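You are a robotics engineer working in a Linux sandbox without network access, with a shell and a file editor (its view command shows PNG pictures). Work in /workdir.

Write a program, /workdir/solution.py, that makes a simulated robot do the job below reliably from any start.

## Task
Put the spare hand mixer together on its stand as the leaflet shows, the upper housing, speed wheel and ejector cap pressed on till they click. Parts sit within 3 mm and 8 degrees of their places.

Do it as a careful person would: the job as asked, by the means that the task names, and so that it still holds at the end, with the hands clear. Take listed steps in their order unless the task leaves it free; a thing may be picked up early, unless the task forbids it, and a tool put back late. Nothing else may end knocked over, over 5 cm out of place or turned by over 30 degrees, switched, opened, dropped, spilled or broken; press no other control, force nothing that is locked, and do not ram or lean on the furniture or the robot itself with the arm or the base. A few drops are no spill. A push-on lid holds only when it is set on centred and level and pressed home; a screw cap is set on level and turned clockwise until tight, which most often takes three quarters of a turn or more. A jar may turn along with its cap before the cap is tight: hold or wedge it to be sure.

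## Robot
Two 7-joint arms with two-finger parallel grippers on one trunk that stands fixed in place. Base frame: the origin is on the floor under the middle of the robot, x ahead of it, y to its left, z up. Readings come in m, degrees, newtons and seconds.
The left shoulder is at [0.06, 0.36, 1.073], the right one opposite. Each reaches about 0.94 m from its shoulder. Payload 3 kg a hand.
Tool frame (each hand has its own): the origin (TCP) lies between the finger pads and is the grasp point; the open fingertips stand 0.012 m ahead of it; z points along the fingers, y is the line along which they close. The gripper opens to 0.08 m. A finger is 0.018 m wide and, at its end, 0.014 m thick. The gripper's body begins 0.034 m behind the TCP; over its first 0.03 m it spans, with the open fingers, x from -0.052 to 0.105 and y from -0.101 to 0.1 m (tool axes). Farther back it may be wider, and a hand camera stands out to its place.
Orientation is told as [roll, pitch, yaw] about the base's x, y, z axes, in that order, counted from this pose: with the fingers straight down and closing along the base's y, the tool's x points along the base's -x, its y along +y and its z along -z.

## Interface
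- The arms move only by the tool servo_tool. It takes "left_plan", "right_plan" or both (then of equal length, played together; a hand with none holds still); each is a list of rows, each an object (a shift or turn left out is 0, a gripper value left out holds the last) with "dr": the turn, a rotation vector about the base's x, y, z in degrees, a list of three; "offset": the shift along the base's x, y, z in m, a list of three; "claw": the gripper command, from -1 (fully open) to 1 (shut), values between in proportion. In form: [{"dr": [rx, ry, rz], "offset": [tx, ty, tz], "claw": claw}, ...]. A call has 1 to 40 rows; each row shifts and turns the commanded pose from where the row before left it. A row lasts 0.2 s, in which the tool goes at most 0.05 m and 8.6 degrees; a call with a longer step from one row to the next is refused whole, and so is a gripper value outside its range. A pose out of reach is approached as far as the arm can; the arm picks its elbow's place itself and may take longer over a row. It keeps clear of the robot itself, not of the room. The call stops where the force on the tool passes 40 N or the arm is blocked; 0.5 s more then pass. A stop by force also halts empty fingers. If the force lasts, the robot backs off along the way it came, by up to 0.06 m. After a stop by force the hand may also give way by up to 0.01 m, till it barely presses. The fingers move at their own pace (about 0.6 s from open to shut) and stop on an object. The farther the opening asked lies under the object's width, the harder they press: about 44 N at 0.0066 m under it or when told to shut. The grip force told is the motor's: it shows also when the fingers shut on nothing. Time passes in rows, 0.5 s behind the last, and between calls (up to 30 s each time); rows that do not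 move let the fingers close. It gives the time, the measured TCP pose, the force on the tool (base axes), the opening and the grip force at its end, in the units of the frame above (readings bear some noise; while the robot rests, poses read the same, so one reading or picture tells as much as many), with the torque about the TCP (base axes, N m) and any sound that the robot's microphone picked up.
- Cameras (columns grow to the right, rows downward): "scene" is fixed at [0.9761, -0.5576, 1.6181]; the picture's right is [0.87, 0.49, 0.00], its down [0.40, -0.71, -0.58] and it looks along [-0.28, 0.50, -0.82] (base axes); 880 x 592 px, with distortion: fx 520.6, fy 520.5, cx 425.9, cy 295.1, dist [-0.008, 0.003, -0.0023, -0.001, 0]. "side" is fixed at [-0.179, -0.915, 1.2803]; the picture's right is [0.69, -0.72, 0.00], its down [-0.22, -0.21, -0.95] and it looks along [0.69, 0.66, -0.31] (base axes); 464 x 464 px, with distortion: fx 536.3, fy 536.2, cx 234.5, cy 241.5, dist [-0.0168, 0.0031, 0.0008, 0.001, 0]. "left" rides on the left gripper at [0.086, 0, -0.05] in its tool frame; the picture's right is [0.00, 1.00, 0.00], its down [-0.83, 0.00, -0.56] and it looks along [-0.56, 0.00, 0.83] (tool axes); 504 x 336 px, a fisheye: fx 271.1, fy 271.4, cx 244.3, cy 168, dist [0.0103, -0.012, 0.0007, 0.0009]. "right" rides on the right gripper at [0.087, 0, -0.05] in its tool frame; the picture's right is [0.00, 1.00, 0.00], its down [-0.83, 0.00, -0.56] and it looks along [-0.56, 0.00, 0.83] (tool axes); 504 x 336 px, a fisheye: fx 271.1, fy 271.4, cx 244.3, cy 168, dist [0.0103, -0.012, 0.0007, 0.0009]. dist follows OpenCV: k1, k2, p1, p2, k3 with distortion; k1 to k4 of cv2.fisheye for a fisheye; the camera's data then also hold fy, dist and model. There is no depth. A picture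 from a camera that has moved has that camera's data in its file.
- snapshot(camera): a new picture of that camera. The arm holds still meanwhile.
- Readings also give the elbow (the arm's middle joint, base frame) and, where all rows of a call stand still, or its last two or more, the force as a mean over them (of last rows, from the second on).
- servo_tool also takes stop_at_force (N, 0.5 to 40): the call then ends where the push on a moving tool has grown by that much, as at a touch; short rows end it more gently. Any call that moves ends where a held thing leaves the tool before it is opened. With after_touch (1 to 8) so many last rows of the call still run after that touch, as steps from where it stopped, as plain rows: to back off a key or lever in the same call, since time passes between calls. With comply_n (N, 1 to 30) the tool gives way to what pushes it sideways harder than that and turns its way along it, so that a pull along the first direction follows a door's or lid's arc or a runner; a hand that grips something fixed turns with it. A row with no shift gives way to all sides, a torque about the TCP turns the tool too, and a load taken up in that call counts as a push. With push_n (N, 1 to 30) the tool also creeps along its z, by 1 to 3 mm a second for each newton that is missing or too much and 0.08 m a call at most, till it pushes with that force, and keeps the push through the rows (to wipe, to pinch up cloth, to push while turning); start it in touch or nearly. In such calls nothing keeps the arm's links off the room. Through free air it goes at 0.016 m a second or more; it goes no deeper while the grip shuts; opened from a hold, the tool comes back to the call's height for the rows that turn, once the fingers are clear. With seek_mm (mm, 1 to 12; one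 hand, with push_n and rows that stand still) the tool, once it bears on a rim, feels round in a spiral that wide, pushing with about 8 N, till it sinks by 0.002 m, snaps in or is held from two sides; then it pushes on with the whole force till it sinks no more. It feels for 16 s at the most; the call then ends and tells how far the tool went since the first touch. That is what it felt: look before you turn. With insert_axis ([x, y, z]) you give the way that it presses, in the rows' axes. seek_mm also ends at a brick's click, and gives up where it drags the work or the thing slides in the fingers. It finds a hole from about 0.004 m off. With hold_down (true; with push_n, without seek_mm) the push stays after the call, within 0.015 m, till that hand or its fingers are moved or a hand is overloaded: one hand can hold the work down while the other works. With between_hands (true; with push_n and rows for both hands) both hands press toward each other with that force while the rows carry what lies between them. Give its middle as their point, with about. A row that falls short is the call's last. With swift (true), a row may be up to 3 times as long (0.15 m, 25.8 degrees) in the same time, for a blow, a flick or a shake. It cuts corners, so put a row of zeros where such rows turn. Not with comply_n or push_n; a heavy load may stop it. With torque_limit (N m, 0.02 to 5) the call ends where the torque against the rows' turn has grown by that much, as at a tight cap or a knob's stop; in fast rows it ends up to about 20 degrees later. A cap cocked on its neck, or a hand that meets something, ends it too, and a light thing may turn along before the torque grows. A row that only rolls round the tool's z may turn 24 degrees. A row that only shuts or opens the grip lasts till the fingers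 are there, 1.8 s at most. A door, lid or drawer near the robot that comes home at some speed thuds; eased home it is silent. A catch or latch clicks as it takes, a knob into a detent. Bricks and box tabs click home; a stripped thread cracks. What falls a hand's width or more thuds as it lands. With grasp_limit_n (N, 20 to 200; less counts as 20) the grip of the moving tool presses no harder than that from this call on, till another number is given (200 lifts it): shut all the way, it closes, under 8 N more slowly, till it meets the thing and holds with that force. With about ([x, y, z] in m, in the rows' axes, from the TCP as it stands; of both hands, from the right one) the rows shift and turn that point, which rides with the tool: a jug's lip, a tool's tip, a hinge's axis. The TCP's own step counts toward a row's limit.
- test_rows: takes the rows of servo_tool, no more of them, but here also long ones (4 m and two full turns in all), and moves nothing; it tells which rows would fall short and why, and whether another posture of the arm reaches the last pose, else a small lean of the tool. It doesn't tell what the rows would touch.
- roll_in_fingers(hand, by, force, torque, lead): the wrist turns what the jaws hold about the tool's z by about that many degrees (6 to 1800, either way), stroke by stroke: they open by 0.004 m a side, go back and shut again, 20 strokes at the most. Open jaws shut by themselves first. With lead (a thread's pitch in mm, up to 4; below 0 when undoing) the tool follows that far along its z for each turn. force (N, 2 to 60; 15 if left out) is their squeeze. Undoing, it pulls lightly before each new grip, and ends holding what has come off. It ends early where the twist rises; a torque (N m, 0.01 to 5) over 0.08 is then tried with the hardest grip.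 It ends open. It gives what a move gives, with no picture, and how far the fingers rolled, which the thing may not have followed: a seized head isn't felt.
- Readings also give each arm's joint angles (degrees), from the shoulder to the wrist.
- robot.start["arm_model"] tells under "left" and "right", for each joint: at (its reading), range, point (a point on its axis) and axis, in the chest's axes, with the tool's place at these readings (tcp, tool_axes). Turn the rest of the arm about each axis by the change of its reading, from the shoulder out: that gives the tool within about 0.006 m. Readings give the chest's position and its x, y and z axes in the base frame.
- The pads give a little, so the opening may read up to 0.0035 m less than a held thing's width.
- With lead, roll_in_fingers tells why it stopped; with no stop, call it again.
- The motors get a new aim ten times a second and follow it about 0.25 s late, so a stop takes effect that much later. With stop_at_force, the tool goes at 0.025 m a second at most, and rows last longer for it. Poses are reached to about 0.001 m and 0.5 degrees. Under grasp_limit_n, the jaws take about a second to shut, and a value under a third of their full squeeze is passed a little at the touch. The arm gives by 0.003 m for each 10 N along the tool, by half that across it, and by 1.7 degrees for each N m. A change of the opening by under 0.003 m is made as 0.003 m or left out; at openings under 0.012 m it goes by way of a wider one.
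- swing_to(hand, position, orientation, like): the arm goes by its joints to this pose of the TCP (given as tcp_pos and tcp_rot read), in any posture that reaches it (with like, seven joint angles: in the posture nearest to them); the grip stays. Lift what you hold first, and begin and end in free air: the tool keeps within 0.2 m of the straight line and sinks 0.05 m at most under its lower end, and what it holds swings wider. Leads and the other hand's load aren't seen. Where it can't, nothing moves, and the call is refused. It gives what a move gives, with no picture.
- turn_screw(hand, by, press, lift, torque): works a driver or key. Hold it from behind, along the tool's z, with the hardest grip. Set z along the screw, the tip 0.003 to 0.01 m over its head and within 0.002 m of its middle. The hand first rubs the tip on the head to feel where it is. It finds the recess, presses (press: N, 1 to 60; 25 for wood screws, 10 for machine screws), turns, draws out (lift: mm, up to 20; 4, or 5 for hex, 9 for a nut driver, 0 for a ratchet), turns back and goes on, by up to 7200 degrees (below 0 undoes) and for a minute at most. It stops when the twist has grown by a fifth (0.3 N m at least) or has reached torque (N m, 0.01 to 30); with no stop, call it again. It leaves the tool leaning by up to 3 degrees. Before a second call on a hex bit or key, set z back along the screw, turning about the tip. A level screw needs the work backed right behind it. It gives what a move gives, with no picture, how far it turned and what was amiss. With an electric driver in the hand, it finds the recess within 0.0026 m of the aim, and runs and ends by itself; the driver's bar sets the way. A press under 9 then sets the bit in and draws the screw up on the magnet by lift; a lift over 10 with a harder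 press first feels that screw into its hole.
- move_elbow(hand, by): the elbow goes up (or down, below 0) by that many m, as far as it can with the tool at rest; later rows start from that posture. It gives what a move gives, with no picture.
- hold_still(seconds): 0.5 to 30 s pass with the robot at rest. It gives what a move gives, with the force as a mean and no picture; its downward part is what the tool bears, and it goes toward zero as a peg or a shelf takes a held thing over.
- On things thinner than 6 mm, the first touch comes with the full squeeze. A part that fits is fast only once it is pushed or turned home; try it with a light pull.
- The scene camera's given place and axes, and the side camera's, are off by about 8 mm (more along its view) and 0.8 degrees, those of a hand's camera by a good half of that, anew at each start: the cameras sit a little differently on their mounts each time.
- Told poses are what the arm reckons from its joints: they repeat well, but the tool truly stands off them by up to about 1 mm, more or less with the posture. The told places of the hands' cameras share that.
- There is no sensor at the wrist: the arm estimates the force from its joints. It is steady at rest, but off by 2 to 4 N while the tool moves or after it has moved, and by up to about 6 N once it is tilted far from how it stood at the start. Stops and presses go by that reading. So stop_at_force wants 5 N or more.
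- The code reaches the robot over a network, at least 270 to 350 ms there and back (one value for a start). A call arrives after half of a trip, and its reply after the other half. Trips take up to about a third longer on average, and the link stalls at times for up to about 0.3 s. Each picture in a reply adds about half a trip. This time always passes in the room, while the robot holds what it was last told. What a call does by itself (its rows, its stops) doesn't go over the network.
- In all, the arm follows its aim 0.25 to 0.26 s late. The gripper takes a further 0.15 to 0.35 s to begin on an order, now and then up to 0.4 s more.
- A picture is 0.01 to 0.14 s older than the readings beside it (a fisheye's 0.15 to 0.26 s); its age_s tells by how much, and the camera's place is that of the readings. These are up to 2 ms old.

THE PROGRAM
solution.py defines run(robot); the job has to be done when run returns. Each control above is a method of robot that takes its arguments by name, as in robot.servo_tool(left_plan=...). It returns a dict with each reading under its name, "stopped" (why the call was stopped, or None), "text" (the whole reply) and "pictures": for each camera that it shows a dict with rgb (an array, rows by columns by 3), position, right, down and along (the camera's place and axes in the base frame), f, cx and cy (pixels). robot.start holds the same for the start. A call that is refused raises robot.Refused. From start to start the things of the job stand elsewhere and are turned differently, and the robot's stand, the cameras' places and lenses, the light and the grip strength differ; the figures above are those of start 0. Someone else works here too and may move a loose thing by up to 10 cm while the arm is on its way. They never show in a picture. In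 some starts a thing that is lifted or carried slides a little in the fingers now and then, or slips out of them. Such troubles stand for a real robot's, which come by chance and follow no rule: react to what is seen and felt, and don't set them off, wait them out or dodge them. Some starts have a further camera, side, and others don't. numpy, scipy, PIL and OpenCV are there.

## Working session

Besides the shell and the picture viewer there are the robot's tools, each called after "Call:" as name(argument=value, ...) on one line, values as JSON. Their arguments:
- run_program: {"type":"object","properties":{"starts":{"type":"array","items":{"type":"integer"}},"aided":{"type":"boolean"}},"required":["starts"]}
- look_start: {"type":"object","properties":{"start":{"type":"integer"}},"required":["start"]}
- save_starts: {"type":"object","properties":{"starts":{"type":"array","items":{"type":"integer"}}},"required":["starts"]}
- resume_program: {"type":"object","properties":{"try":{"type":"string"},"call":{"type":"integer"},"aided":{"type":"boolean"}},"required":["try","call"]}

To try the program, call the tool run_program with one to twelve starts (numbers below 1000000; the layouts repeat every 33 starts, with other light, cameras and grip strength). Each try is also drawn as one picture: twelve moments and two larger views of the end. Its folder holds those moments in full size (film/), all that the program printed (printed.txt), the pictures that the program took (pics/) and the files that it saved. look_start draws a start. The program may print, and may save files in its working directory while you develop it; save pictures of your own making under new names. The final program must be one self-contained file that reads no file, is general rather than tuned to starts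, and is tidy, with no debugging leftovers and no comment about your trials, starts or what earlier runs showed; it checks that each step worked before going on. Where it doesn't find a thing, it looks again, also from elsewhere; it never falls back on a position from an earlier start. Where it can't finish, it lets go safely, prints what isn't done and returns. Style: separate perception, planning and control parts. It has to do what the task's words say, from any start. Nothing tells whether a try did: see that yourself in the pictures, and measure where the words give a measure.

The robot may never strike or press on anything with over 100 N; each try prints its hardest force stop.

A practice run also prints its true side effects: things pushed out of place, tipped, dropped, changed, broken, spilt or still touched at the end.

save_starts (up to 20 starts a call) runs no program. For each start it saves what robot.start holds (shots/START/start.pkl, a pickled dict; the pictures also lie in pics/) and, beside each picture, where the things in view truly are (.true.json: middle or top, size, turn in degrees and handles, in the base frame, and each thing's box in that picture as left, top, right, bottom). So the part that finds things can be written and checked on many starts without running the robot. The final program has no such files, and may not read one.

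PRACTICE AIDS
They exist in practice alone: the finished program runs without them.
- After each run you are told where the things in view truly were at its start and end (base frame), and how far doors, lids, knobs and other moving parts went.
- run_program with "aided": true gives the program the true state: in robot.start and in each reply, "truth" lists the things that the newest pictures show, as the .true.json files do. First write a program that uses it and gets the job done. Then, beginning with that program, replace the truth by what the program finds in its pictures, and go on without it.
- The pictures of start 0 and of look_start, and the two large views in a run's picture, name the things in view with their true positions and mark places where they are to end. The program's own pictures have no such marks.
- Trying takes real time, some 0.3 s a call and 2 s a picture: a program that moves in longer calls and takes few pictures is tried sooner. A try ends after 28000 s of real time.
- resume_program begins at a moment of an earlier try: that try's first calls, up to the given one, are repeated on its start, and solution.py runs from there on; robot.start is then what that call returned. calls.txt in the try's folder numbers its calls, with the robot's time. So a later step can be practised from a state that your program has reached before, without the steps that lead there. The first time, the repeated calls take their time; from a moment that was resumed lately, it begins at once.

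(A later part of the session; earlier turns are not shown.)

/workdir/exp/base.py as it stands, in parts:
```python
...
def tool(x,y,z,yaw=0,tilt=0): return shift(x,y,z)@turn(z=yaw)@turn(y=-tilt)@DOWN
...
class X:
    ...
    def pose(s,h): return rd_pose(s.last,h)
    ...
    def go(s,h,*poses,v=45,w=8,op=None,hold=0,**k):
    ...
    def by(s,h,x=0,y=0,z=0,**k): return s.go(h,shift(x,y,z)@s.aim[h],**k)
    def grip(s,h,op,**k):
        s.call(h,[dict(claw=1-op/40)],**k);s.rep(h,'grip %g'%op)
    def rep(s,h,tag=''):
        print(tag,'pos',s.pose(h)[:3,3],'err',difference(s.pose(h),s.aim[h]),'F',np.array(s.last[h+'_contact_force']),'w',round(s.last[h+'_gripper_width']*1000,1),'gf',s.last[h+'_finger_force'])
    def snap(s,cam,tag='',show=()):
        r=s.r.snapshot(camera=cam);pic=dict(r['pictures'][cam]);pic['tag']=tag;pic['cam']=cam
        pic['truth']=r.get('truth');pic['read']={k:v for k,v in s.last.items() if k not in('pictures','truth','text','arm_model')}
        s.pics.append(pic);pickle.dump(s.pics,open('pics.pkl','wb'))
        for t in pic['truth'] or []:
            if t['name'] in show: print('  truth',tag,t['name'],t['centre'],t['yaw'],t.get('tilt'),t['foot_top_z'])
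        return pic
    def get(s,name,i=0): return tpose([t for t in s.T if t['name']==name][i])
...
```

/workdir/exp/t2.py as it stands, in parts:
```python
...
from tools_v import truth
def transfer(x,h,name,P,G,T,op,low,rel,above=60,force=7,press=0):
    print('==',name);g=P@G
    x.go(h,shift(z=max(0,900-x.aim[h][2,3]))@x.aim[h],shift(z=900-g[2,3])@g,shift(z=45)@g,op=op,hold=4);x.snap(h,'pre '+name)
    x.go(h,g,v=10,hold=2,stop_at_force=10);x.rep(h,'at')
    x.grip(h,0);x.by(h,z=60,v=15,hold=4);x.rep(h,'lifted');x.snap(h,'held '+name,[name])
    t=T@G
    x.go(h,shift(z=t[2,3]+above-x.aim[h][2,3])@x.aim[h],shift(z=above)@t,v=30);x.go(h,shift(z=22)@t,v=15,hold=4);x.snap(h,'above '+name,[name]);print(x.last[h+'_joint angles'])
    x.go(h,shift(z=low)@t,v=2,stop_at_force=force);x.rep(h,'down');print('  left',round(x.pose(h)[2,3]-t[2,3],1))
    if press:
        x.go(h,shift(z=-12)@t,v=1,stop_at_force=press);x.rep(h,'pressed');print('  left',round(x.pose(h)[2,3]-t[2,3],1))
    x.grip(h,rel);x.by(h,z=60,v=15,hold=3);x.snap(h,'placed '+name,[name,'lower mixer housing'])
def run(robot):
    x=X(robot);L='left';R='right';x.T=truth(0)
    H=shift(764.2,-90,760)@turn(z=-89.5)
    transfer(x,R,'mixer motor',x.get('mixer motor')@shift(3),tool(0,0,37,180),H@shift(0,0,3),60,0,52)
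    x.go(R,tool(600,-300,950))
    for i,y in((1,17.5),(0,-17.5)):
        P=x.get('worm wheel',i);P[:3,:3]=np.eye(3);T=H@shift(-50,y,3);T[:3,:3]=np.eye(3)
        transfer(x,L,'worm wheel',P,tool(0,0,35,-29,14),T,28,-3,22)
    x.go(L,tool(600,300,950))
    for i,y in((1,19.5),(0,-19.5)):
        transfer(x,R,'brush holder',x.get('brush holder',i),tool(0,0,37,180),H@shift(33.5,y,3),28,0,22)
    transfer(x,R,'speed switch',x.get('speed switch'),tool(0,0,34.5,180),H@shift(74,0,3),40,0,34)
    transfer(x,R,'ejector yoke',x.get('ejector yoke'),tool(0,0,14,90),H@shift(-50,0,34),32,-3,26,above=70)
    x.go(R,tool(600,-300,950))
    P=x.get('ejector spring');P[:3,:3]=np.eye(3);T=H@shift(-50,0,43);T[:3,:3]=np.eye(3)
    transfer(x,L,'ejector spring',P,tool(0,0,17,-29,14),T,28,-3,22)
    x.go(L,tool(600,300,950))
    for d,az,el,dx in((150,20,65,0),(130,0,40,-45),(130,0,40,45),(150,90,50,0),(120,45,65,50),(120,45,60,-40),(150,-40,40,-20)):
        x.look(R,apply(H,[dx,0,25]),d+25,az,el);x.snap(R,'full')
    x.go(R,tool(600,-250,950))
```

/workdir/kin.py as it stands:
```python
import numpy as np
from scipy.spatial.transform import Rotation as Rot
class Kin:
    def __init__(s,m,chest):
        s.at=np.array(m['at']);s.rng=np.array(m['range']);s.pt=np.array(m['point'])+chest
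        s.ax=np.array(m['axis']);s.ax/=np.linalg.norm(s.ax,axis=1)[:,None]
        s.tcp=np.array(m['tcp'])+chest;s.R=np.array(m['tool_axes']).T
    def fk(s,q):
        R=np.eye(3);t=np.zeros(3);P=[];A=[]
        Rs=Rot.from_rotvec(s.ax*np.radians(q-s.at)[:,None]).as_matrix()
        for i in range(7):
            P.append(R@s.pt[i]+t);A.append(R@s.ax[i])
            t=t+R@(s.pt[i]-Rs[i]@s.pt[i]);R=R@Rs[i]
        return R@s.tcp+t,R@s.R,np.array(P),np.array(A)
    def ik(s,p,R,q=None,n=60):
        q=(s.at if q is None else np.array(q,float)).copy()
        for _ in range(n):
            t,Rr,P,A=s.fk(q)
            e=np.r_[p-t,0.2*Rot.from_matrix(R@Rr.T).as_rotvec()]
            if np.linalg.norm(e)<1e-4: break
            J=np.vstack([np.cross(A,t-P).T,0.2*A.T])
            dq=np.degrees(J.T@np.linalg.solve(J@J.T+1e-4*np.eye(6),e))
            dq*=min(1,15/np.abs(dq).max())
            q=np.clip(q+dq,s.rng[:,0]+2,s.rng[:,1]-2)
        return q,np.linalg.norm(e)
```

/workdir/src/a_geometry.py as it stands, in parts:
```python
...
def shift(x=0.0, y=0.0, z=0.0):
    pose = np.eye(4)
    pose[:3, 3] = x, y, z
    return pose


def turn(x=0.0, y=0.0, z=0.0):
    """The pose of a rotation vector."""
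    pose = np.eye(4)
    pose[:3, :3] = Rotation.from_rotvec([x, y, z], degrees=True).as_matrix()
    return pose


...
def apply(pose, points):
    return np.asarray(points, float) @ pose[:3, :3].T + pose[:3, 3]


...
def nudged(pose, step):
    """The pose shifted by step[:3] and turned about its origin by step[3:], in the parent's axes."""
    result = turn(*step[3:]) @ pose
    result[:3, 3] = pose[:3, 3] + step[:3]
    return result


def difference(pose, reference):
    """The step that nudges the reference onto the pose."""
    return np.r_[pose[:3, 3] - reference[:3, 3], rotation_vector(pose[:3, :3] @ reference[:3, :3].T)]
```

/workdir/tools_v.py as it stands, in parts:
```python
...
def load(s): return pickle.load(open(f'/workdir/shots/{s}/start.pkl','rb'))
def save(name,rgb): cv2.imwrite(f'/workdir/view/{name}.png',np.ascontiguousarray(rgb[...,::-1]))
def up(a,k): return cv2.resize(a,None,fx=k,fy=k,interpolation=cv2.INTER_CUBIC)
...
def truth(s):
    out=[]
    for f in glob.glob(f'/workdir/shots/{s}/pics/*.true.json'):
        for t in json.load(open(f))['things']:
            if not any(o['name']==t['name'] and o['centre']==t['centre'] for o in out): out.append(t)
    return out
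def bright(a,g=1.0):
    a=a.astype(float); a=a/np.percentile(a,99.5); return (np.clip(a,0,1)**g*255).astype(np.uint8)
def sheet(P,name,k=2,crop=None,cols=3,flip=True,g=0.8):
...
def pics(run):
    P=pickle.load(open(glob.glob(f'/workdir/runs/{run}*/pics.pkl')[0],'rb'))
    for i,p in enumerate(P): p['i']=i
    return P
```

View /workdir/view/a.png

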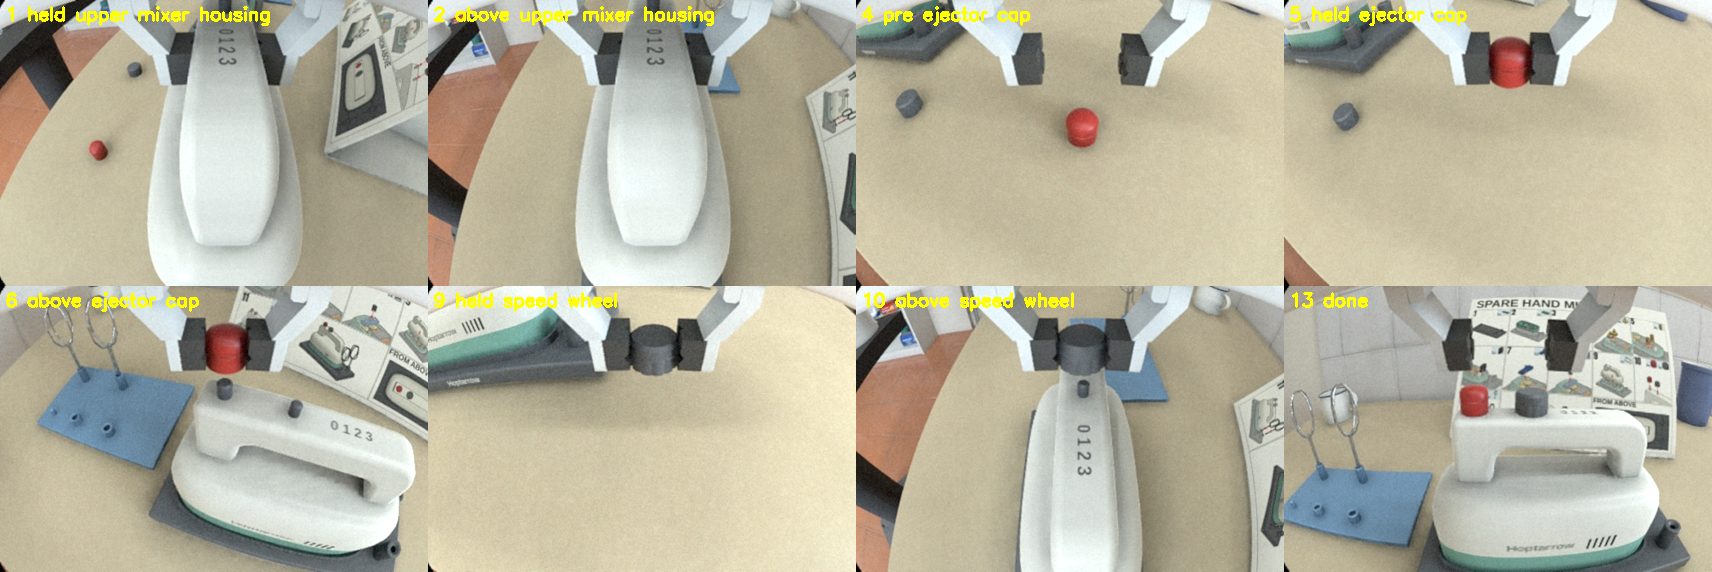

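```bash
cd /workdir; python3 - <<'EOF'
from dev import *
from kin import *
exec(open('exp/base.py').read())
S=load(0);K={h:Kin(S['arm_model'][h],np.array([0,0,1.0731])) for h in('left','right')}
print(K['right'].rng.T, K['left'].rng.T)
def path(h,poses,q=None):
    cur=poses[0];q,e=K[h].ik(cur[:3,3]/1000,cur[:3,:3],q)
    for p in poses[1:]:
        d=difference(p,cur)
        for t in np.linspace(0,1,12)[1:]:
            c=nudged(cur,d*t);q,e=K[h].ik(c[:3,3]/1000,c[:3,:3],q)
        cur=p;P=K[h].fk(q)[2];print(h,q,round(e,4),'elbow',P[3]*1000,'wrist',P[5]*1000)
path('right',[tool(521,-256,1062),tool(600,-250,950),tool(620,-120,950,70,80),tool(620,-20,950,70,80),tool(792,-208,900,78,80),tool(792,-208,818,78,80),tool(736,-208,818,70,80)])
path('left',[tool(614,300,1075),tool(855,150,860,3,15),tool(620,-20,1000,-20,15)])
P=pics('010');save('a',np.hstack([up(bright(P[i]['rgb'][y-30:y+30,x-35:x+35][::-1,::-1],.6),7) for i,x,y in((8,244,195),(9,242,258),(12,244,175))]))
EOF
```

```text
[[-164.  -99. -164.    6. -164.  -33. -209.]
 [ 164.   99.  164.  174.  164.  179.  119.]] [[-164.  -99. -164.    6. -164.  -33. -209.]
 [ 164.   99.  164.  174.  164.  179.  119.]]
right [  5.7   9.6   5.9 125.6  -1.4  44.9  12.5] 0.0 elbow [ 192.  -338.3 1371. ] wrist [ 514.  -269.1 1157. ]
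right [ -18.7   22.9   29.8  127.3  105.3   57.2 -152.2] 0.0 elbow [ 251.9 -381.7 1336.4] wrist [ 516.3 -284.8 1062.6]
right [ -10.3   27.9   33.9  120.8  114.4   48.2 -155.9] 0.0 elbow [ 273.1 -352.  1320.4] wrist [ 521.2 -186.1 1065. ]
right [ -15.5   53.    18.6   83.4   77.5   67.  -132.8] 0.0 elbow [ 355.6 -414.7 1200.8] wrist [ 688.5 -383.8  994.8]
right [ -14.3   63.4   17.7   76.9   77.    66.9 -136.7] 0.0001 elbow [ 374.1 -414.  1144.5] wrist [ 692.8 -383.9  917.1]
right [ -18.8   53.    21.3   97.8   88.7   59.6 -149.3] 0.0 elbow [ 352.3 -428.  1201.9] wrist [ 628.6 -371.8  928.5]
left [14.  59.3  2.3 61.3 -9.3 45.4 23.7] 0.0001 elbow [ 363.7  280.6 1163.6] wrist [ 721.8  178.5 1039. ]
left [ 23.9  20.   11.6 107.2 -12.1  39.2  22.8] 0.0 elbow [ 221.4  270.4 1342.6] wrist [ 507.7   57.2 1178.9]
```

View /workdir/view/a.png

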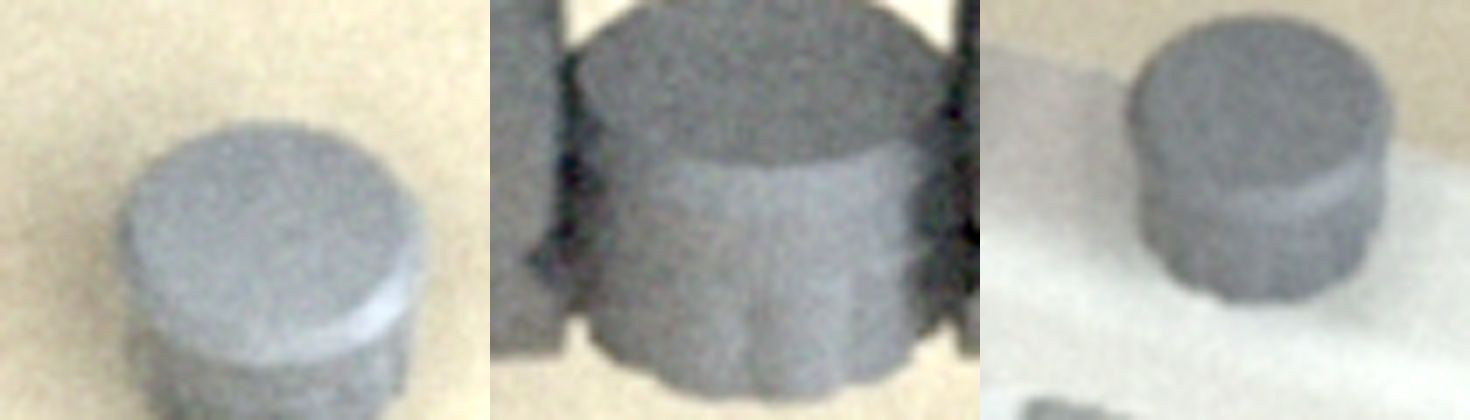

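```bash
cd /workdir; python3 - <<'EOF'
s=open('exp/t2.py').read()
s=s[:s.index('def transfer')]+'''def run(robot):
    x=X(robot);L='left';R='right';x.T=truth(0);N=['spare beater']
    S=x.get('mixer stand')
    for i,y,az in((1,28,78),(0,-28,72)):
        P=x.get('spare beater',i)@turn(z=90);P[2,3]=748
        if i==0:P[0,3]=847
        G=tool(0,0,112,0,35);g=P@G
        x.go(L,shift(z=80)@g@shift(z=-30),op=66,hold=4);x.snap(L,'pre',N)
        x.go(L,g@shift(z=-45),hold=4,v=20);x.snap(L,'pre2',N)
        x.go(L,g,v=8,hold=2,stop_at_force=8);x.rep(L,'at')
        x.grip(L,0);x.by(L,z=60,v=10,hold=4);x.rep(L,'lifted');x.snap(L,'held',N)
        B=shift(640,20,860)@turn(z=-110)
        x.go(L,B@G,hold=3);x.snap(L,'held2',N);print(x.last['left_joint angles'])
        G2=tool(0,0,50,180,85)
        x.go(R,B@G2@shift(z=-110),op=40,hold=4);x.snap(R,'see',N);print(x.last['right_joint angles'])
        x.go(R,B@G2@shift(z=-45),v=15,hold=4);x.snap(R,'see2',N);x.rep(R)
        x.go(R,B@G2,v=8,hold=4,stop_at_force=8);x.snap(R,'around',N);x.rep(R);x.snap('scene','ho')
        x.grip(R,0);x.grip(L,66);x.go(L,B@G@shift(z=-70),v=15);x.go(L,tool(600,250,1000))
        x.snap(R,'has',N)
        T=shift(*apply(S,[102,y,20]))@turn(z=az+180)
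        x.go(R,shift(y=-60,z=80)@T@G2,shift(z=45)@T@G2,hold=4);x.snap(R,'above',N);x.rep(R);print(x.last['right_joint angles'])
        x.go(R,shift(z=-2)@T@G2,v=2,stop_at_force=7);x.rep(R,'down');print('left',x.pose(R)[2,3]-(T@G2)[2,3]);x.snap('scene','in')
        x.grip(R,24);x.go(R,x.aim[R]@shift(z=-60),v=10,hold=3);x.snap(R,'placed',N)
        x.by(R,z=120);x.go(R,tool(620,-200,980,70,80))
'''
open('exp/t4.py','w').write(s)
EOF
cat src/a_geometry.py exp/base.py exp/t4.py > solution.py
```

```text
(no output)
```

Call:
resume_program(try="010_start0", call=190, aided=true)

```text
start 0: the program ran to its end; ended at 504 s after 62 calls; force stops 0; side effects: hm beater1 on the floor; hm beater0 is still touched; picture: runs/011_start0/film.png
truly, at the start (base frame, m): lower mixer housing middle [0.639, 0.16, 0.757], turned -89.0 degrees; worm wheel middle [0.776, 0.181, 0.77], turned -87.0 degrees; brush holder middle [0.661, -0.184, 0.758], turned -125.0 degrees; spare beater middle [0.851, 0.23, 0.819], turned -87.0 degrees; worm wheel middle [0.779, 0.121, 0.77], turned -87.0 degrees; brush holder middle [0.739, -0.263, 0.758], turned -94.0 degrees; spare beater middle [0.855, 0.15, 0.819], turned -87.0 degrees; mixer motor middle [0.665, -0.028, 0.758], turned -92.0 degrees; speed switch middle [0.629, -0.428, 0.759], turned -73.0 degrees; ejector yoke middle [0.61, -0.127, 0.752], turned -67.0 degrees; ejector spring middle [0.773, 0.236, 0.756], turned -87.0 degrees; upper mixer housing middle [0.816, -0.416, 0.791], turned -78.0 degrees; speed wheel middle [0.657, -0.27, 0.747], turned -65.0 degrees; ejector cap middle [0.676, -0.406, 0.749], turned -120.0 degrees; drying board middle [0.817, 0.158, 0.756], turned -87.0 degrees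; mixer stand middle [0.764, -0.106, 0.763], turned -90.0 degrees
truly, at the end (base frame, m): lower mixer housing middle [0.764, -0.089, 0.777], turned -90.0 degrees; worm wheel middle [0.747, -0.04, 0.788], turned -87.0 degrees; brush holder middle [0.745, -0.123, 0.782], turned -93.0 degrees; spare beater middle [0.621, -0.197, 0.983], turned 161.0 degrees; worm wheel middle [0.782, -0.039, 0.788], turned -87.0 degrees; brush holder middle [0.784, -0.123, 0.782], turned -89.0 degrees; spare beater middle [0.616, 0.083, 0.013], turned 42.0 degrees; mixer motor middle [0.764, -0.086, 0.782], turned -90.0 degrees; speed switch middle [0.765, -0.164, 0.783], turned -89.0 degrees; ejector yoke middle [0.764, -0.039, 0.81], turned -90.0 degrees; upper mixer housing middle [0.764, -0.089, 0.84], turned -90.0 degrees; speed wheel middle [0.764, -0.069, 0.889], turned 25.0 degrees; ejector cap middle [0.764, -0.033, 0.891], turned -120.0 degrees; mixer stand middle [0.764, -0.106, 0.763], turned -90.0 degrees; drying board middle [0.817, 0.158, 0.756], turned -87.0 degrees
5.9 gf 0.1
grip 0 pos [847.3 228.7 861.5] err [ 0.3 -1.3  1.5  0.3 -0.2  0. ] F [0.4 0.8 0. ] w 43.8 gf 43.7
lifted pos [846.5 228.6 920.8] err [-0.5 -1.4  0.8  0.3 -0.2  0. ] F [ 0.6  2.8 -1. ] w 43.8 gf 43.5
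  truth held spare beater [0.847, 0.229, 0.879] -87.0 1 [0.807, 0.95]
  truth held spare beater [0.621, -0.196, 0.984] 160.0 24 [0.909, 1.058]
  truth held2 spare beater [0.64, 0.019, 0.931] 160.0 0 [0.86, 1.002]
  truth held2 spare beater [0.621, -0.195, 0.984] 160.0 24 [0.909, 1.058]
[-36.2, 68.9, 80.2, 98.4, -38.2, 58.6, -63.9]
  truth see spare beater [0.64, 0.018, 0.931] 160.0 0 [0.86, 1.003]
  truth see spare beater [0.602, -0.083, 0.912] 159.0 13 [0.837, 0.987]
[-35.2, 38.3, 50.5, 126.6, 105.6, 49.7, -165.3]
  truth see2 spare beater [0.64, 0.019, 0.931] 160.0 0 [0.86, 1.003]
  truth see2 spare beater [0.624, -0.023, 0.906] 159.0 13 [0.832, 0.981]
 pos [624.2 -23.  913.9] err [-0.5 -0.9 -0.   0.7 -0.2  0.1] F [-3.3  0.1  1.3] w 39.7 gf 0.0
  TEXT ["right joints allow a turn about the tool's z of: [290.0, -40.0]", 'heard: thud']
  truth around spare beater [0.64, 0.019, 0.931] 160.0 0 [0.86, 1.003]
  truth around spare beater [0.616, 0.083, 0.013] 42.0 82 [-0.029, 0.055]
 pos [639.6  19.4 910.1] err [-0.4 -0.6  0.1  0.7 -0.2 -0. ] F [-3.2 -1.1  1.4] w 39.7 gf 0.0
grip 0 pos [640.   19.1 910. ] err [ 0.  -0.9  0.   0.7 -0.2 -0. ] F [-1.8 -1.5  1.5] w 4.5 gf 43.7
grip 66 pos [639.8  19.2 974.3] err [-0.2 -0.8  2.3  0.  -0.2  0.1] F [ 0.8 -0.1  1.6] w 65.9 gf 0.0
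  truth has spare beater [0.639, 0.019, 0.931] 160.0 0 [0.86, 1.002]
  truth has spare beater [0.616, 0.083, 0.013] 42.0 82 [-0.029, 0.055]
  truth above spare beater [0.735, -0.208, 0.876] 162.0 0 [0.804, 0.947]
  truth above spare beater [0.616, 0.083, 0.013] 42.0 82 [-0.029, 0.055]
 pos [ 735.6 -208.3  854.1] err [-0.4 -0.3 -0.9  0.5 -0.3 -0.2] F [-3.3 -1.1  1. ] w 4.5 gf 44.3
[-31.1, 55.6, 35.1, 98.8, 80.0, 57.5, -147.9]
  STOP stopped in row 9 (right hand): the force on the tool changed by as much as was asked; the commanded pose now lies on the row's line, as far along as the tool got [ 735.7 -208.2  842.9] [-1.1, 0.4, 2.2]
down pos [ 735.7 -208.2  842.9] err [0. 0. 0. 0. 0. 0.] F [-1.1  0.4  2.2] w 4.5 gf 43.5
left 32.89999999999998
grip 24 pos [ 735.6 -208.2  843.1] err [-0.1  0.   0.2  0.  -0.2 -0.1] F [-1.5  0.9  2.9] w 24.6 gf 0.3
  truth placed spare beater [0.717, -0.261, 0.852] 163.0 27 [0.778, 0.926]
  truth placed spare beater [0.616, 0.083, 0.013] 42.0 82 [-0.029, 0.055]
```

```bash
cd /workdir; sed 's/the force on the tool changed.*tool got//' runs/011_start0/printed.txt | head -34 | cut -c1-330; python3 -c "
from tools_v import *
P=pics('011')
sheet([P[i] for i in (1,2,4,5,6,8,9,11)],'a',k=0.85,cols=4)
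a=cv2.imread('view/a.png')[...,::-1];b=np.hstack([P[7]['rgb'][:400,:856],P[10]['rgb'][192:,:856]]);save('a',np.vstack([a,b]))"
```

```text
  truth pre spare beater [0.848, 0.23, 0.819] -87.0 0 [0.748, 0.89]
  truth pre spare beater [0.855, 0.15, 0.819] -87.0 2 [0.747, 0.891]
  truth pre2 spare beater [0.848, 0.23, 0.819] -87.0 0 [0.748, 0.89]
  truth pre2 spare beater [0.855, 0.15, 0.819] -87.0 2 [0.747, 0.891]
at pos [854.6 149.6 860.8] err [-0.4 -0.4  0.8  0.1  0.   0.1] F [0.8 2.1 0.1] w 65.6 gf 0.1
grip 0 pos [854.6 149.7 860.9] err [-0.4 -0.3  0.9  0.1  0.   0.1] F [0.8 2.1 0.2] w 43.8 gf 43.7
lifted pos [854.6 149.6 920.7] err [-0.4 -0.4  0.7  0.1  0.   0.1] F [ 1.1  0.6 -0.4] w 43.8 gf 43.1
  truth held spare beater [0.848, 0.23, 0.819] -87.0 0 [0.748, 0.89]
  truth held spare beater [0.855, 0.15, 0.879] -87.0 2 [0.807, 0.951]
  truth held2 spare beater [0.848, 0.23, 0.819] -87.0 0 [0.748, 0.89]
  truth held2 spare beater [0.641, 0.02, 0.931] 160.0 2 [0.86, 1.003]
[-29.7, 49.9, 65.3, 100.1, -11.7, 51.3, -79.0]
  truth see spare beater [0.848, 0.23, 0.819] -87.0 0 [0.748, 0.89]
  truth see spare beater [0.641, 0.02, 0.931] 160.0 2 [0.86, 1.003]
[-40.2, 42.7, 56.3, 126.2, 102.7, 44.5, -166.3]
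  truth see2 spare beater [0.848, 0.23, 0.819] -87.0 0 [0.748, 0.89]
  truth see2 spare beater [0.641, 0.02, 0.931] 160.0 2 [0.859, 1.003]
 pos [624.  -22.  913.3] err [-0.7  0.1 -0.6  0.3 -0.1  0.3] F [-2.9  0.   2.1] w 40.0 gf 0.0
  truth around spare beater [0.848, 0.23, 0.819] -87.0 0 [0.748, 0.89]
  truth around spare beater [0.641, 0.02, 0.931] 160.0 2 [0.859, 1.003]
 pos [639.7  20.  909.7] err [-0.3  0.  -0.3  0.3 -0.1  0.3] F [-1.7 -0.9 -0.3] w 40.0 gf 0.0
grip 0 pos [640.5  20.  909.6] err [ 0.5  0.  -0.4  0.3 -0.   0.2] F [ 0.5 -1.6 -0.4] w 4.5 gf 44.1
grip 66 pos [639.9  19.8 973.7] err [-0.1 -0.2  1.7  0.1  0.2  0.2] F [ 0.5 -0.5 -0.1] w 65.9 gf 0.0
  truth has spare beater [0.848, 0.23, 0.819] -87.0 0 [0.748, 0.89]
  truth has spare beater [0.64, 0.022, 0.931] 160.0 1 [0.859, 1.002]
  truth above spare beater [0.848, 0.23, 0.819] -87.0 0 [0.748, 0.89]
  truth above spare beater [0.792, -0.206, 0.876] 168.0 1 [0.804, 0.947]
 pos [ 791.9 -208.   854.7] err [-0.1  0.  -0.3 -0.  -0.1  0.1] F [-1.4  0.1  2.8] w 4.5 gf 44.6
[-27.3, 65.8, 35.9, 79.7, 65.1, 61.2, -134.6]
  STOP stopped in row 9 (right hand):  [ 791.9 -207.1  841.8] [-3.3, -0.7, 3.5]
down pos [ 791.9 -207.1  841.8] err [0. 0. 0. 0. 0. 0.] F [-3.3 -0.7  3.5] w 4.5 gf 44.2
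left 31.799999999999955
grip 24 pos [ 791.6 -207.2  842.8] err [-0.3 -0.1  1.   0.5 -0.3  0.1] F [-1.5  0.6  5.5] w 23.7 gf 0.1
  truth placed spare beater [0.848, 0.23, 0.819] -87.0 0 [0.748, 0.89]
```

View /workdir/view/a.png

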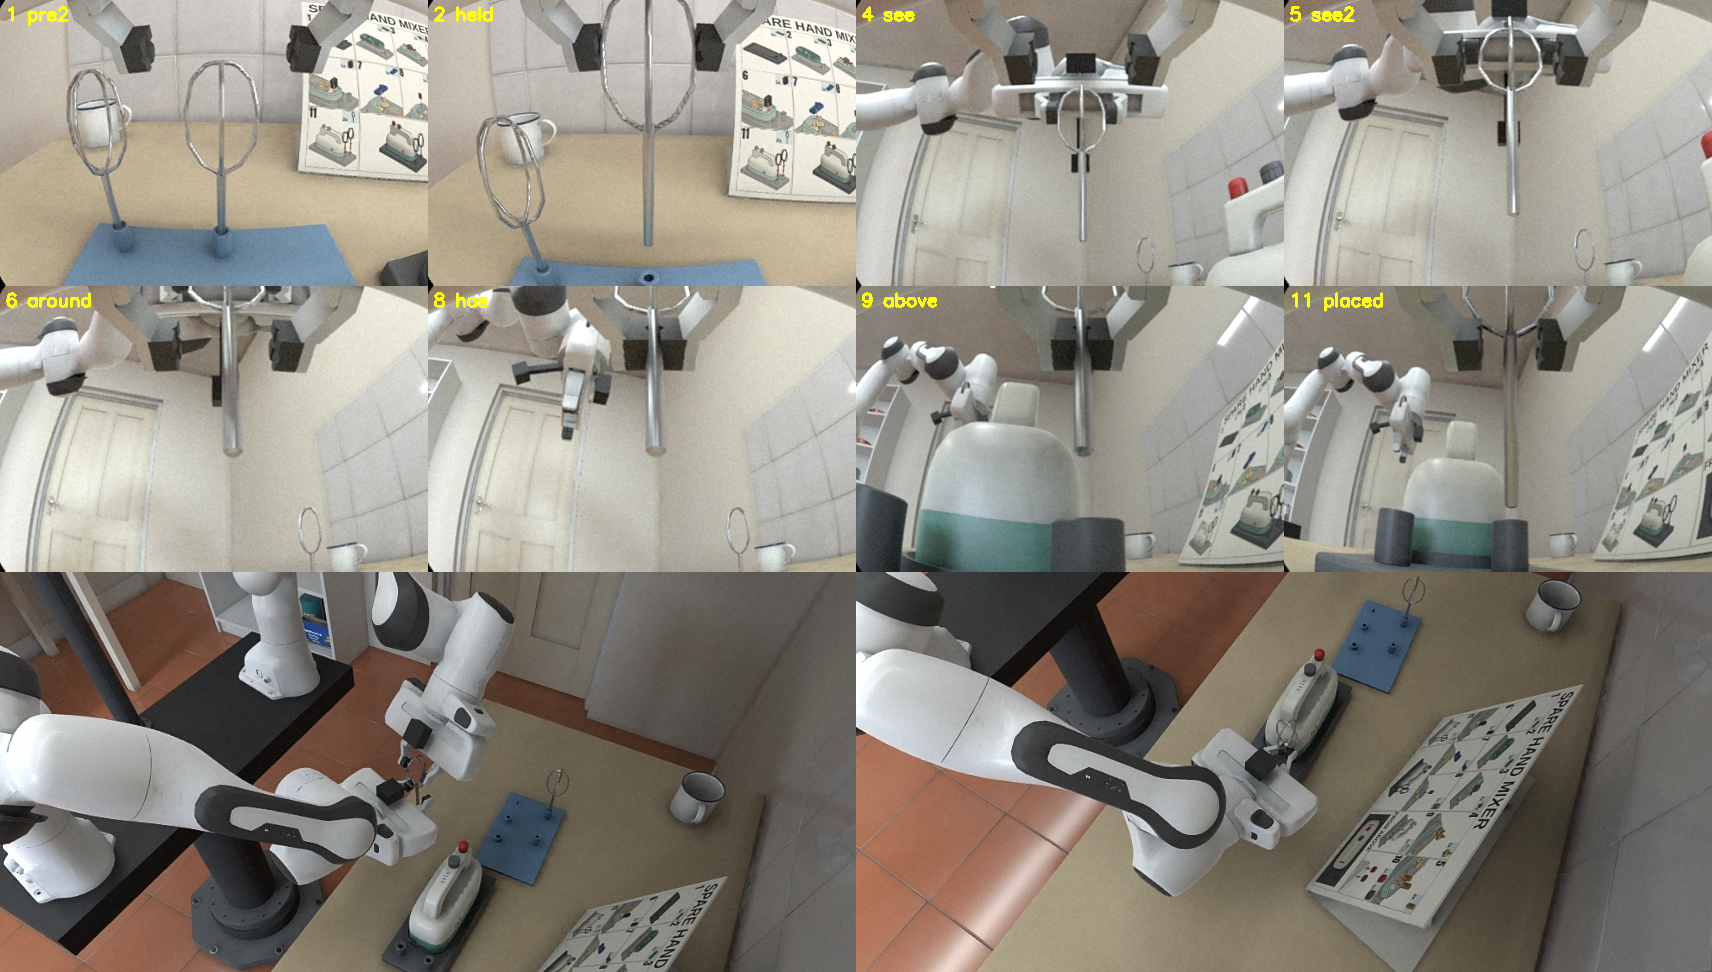

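```bash
cd /workdir; cat m3.py | head -60; python3 - <<'EOF'
from dev import *
P=pics('011');p=P[1]['rgb'][::-1,::-1];q=P[2]['rgb'][::-1,::-1];P9=pics('009')
save('a',np.hstack([up(bright(p[55:315,195:325]),3),up(bright(q[40:300,195:325]),3),up(bright(P9[30]['rgb'][::-1,::-1][0:130,215:305]),6),up(bright(P9[28]['rgb'][::-1,::-1][90:220,220:310]),6)]))
for r in('009','010','011'):
    for p in pics(r)[:30:3]: print(r,p['cam'],np.percentile(p['rgb'].reshape(-1,3),60,axis=0),end=' | ')
EOF
```

```text
from dev import *
from types import SimpleNamespace as NS
P=pics('006');T=truth(15);V,M=xviews(P,15)
M['right'].pose=pickle.load(open('mount15r.pkl','rb'));M['right'].believe((.1,.1,.1,.03,.03,.03))
def stand(p):
    p=NS(**p);s=Shape(2.5).box(p.L,p.W,p.z0,p.h,fillet=p.fil,crease=0)
    s.loft([oval(p.a0,p.b0,p.h,p.pw),oval(p.a1,p.b1,p.hr,p.pw),oval(p.a2,p.b2,p.hr,p.pw),oval(p.a3,p.b3,p.h,p.pw)],shift(p.cx),caps=(False,False))
    for y in (-1,1): s.lathe([(p.ro,p.h),(p.ro,p.hs),(p.r1,p.hs),(p.r2,p.hs-p.ch),(p.r2,p.h)],shift(p.sx,y*p.sy),caps=(False,False)).outline(circle(p.r2,p.hs-p.ch),shift(p.sx,y*p.sy)).outline(circle(p.ro,p.h),shift(p.sx,y*p.sy))
    s.outline(oval(p.a3,p.b3,p.h,p.pw),shift(p.cx))
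    return s
ps=dict(L=256,W=112,z0=0,h=18,fil=2,a0=96,b0=44,a1=97.5,b1=46.5,a2=95.5,b2=44.5,a3=93,b3=42,hr=26,pw=4,cx=-16,ro=8.8,r1=6,r2=3.7,ch=3,hs=45,sx=102,sy=28)
b=Body(stand(ps),tget(T,'mixer stand'),spread=(.3,.3,.05,.02,.02,.1))
vs=[(V[i],b) for i in range(50,57)]
ps=fit_shape(stand,ps,[k for k in ps if k not in('z0','a0','b0')],[b],vs,[M['right']],sig=1,reaches=(3,3,2,2,2))
print(b.pose[:3,3])
def upper(p):
    p=NS(**p);s=Shape(2.0)
    s.loft([oval(p.a,p.b,0,p.pw),oval(p.a,p.b,p.z1,p.pw),oval(p.a-p.i2,p.b-p.j2,p.z2,p.pw),oval(p.a-p.i3,p.b-p.j3,p.z3,p.pw),oval(p.a-p.i4,p.b-p.j4,p.z4,p.pw)])
    side=np.array([[p.x1,p.z4],[p.x1,p.zt-p.r],[p.x1-.293*p.r,p.zt-.293*p.r],[p.x1-p.r,p.zt],[p.x0,p.zt],[p.x0,p.z4]])
    s.box(p.x3-p.x0,p.w,p.z4-9,p.zt,shift((p.x0+p.x3)/2),fillet=p.f,crease=0)
    s.box(p.x1-p.x2,p.w,p.z4-9,p.zt-p.r,shift((p.x1+p.x2)/2),fillet=p.f,crease=0)
    s.box(p.x1-p.r-p.x0,p.w,p.zu,p.zt,shift((p.x0+p.x1-p.r)/2),fillet=p.f,crease=0)
    s.lathe([(p.r1,p.zt),(p.r1,p.h1)],shift(p.p1)).lathe([(p.r2,p.zt),(p.r2,p.h2)],shift(p.p2))
    return s
pu=dict(a=92,b=41,pw=4,z1=28,z2=42,z3=51,z4=55,i2=2,j2=2,i3=9,j3=8,i4=20,j4=17,x0=-72,x3=-45,x2=48,x1=72,r=12,zt=94,zu=75,w=24,f=4,r1=4,r2=3.2,h1=103,h2=101,p1=-58,p2=-20)
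u=Body(upper(pu),tget(T,'upper mixer housing'),spread=(1,1,.05,.02,.02,.5))
vu=[(V[i],u) for i in range(57,64)]
mosaic([overlay(V[i],[b],k=2) for i in (50,54,55)]+[overlay(v,[u],k=2) for v,_ in vu[:4]],'a',1700)
009 right [97. 87. 75.] | 009 right [98. 91. 75.] | 009 left [80. 85. 81.] | 009 left [109. 100.  90.] | 009 right [102.  97.  80.] | 009 right [93. 87. 72.] | 009 right [91. 86. 71.] | 009 right [114. 105.  86.] | 009 right [102.  96.  78.] | 009 right [86. 81. 70.] | 010 right [122. 118. 100.] | 010 right [112. 107.  89.] | 010 right [105. 101.  85.] | 010 right [106. 101.  82.] | 010 right [115. 111.  92.] | 011 left [121. 114. 105.] | 011 left [144. 124. 107.] | 011 right [97. 96. 91.] | 011 right [103. 104.  99.] | 011 left [122. 115. 104.] | 011 left [152. 132. 114.] | 011 right [94. 93. 88.] | 011 right [97. 97. 90.] | 
```

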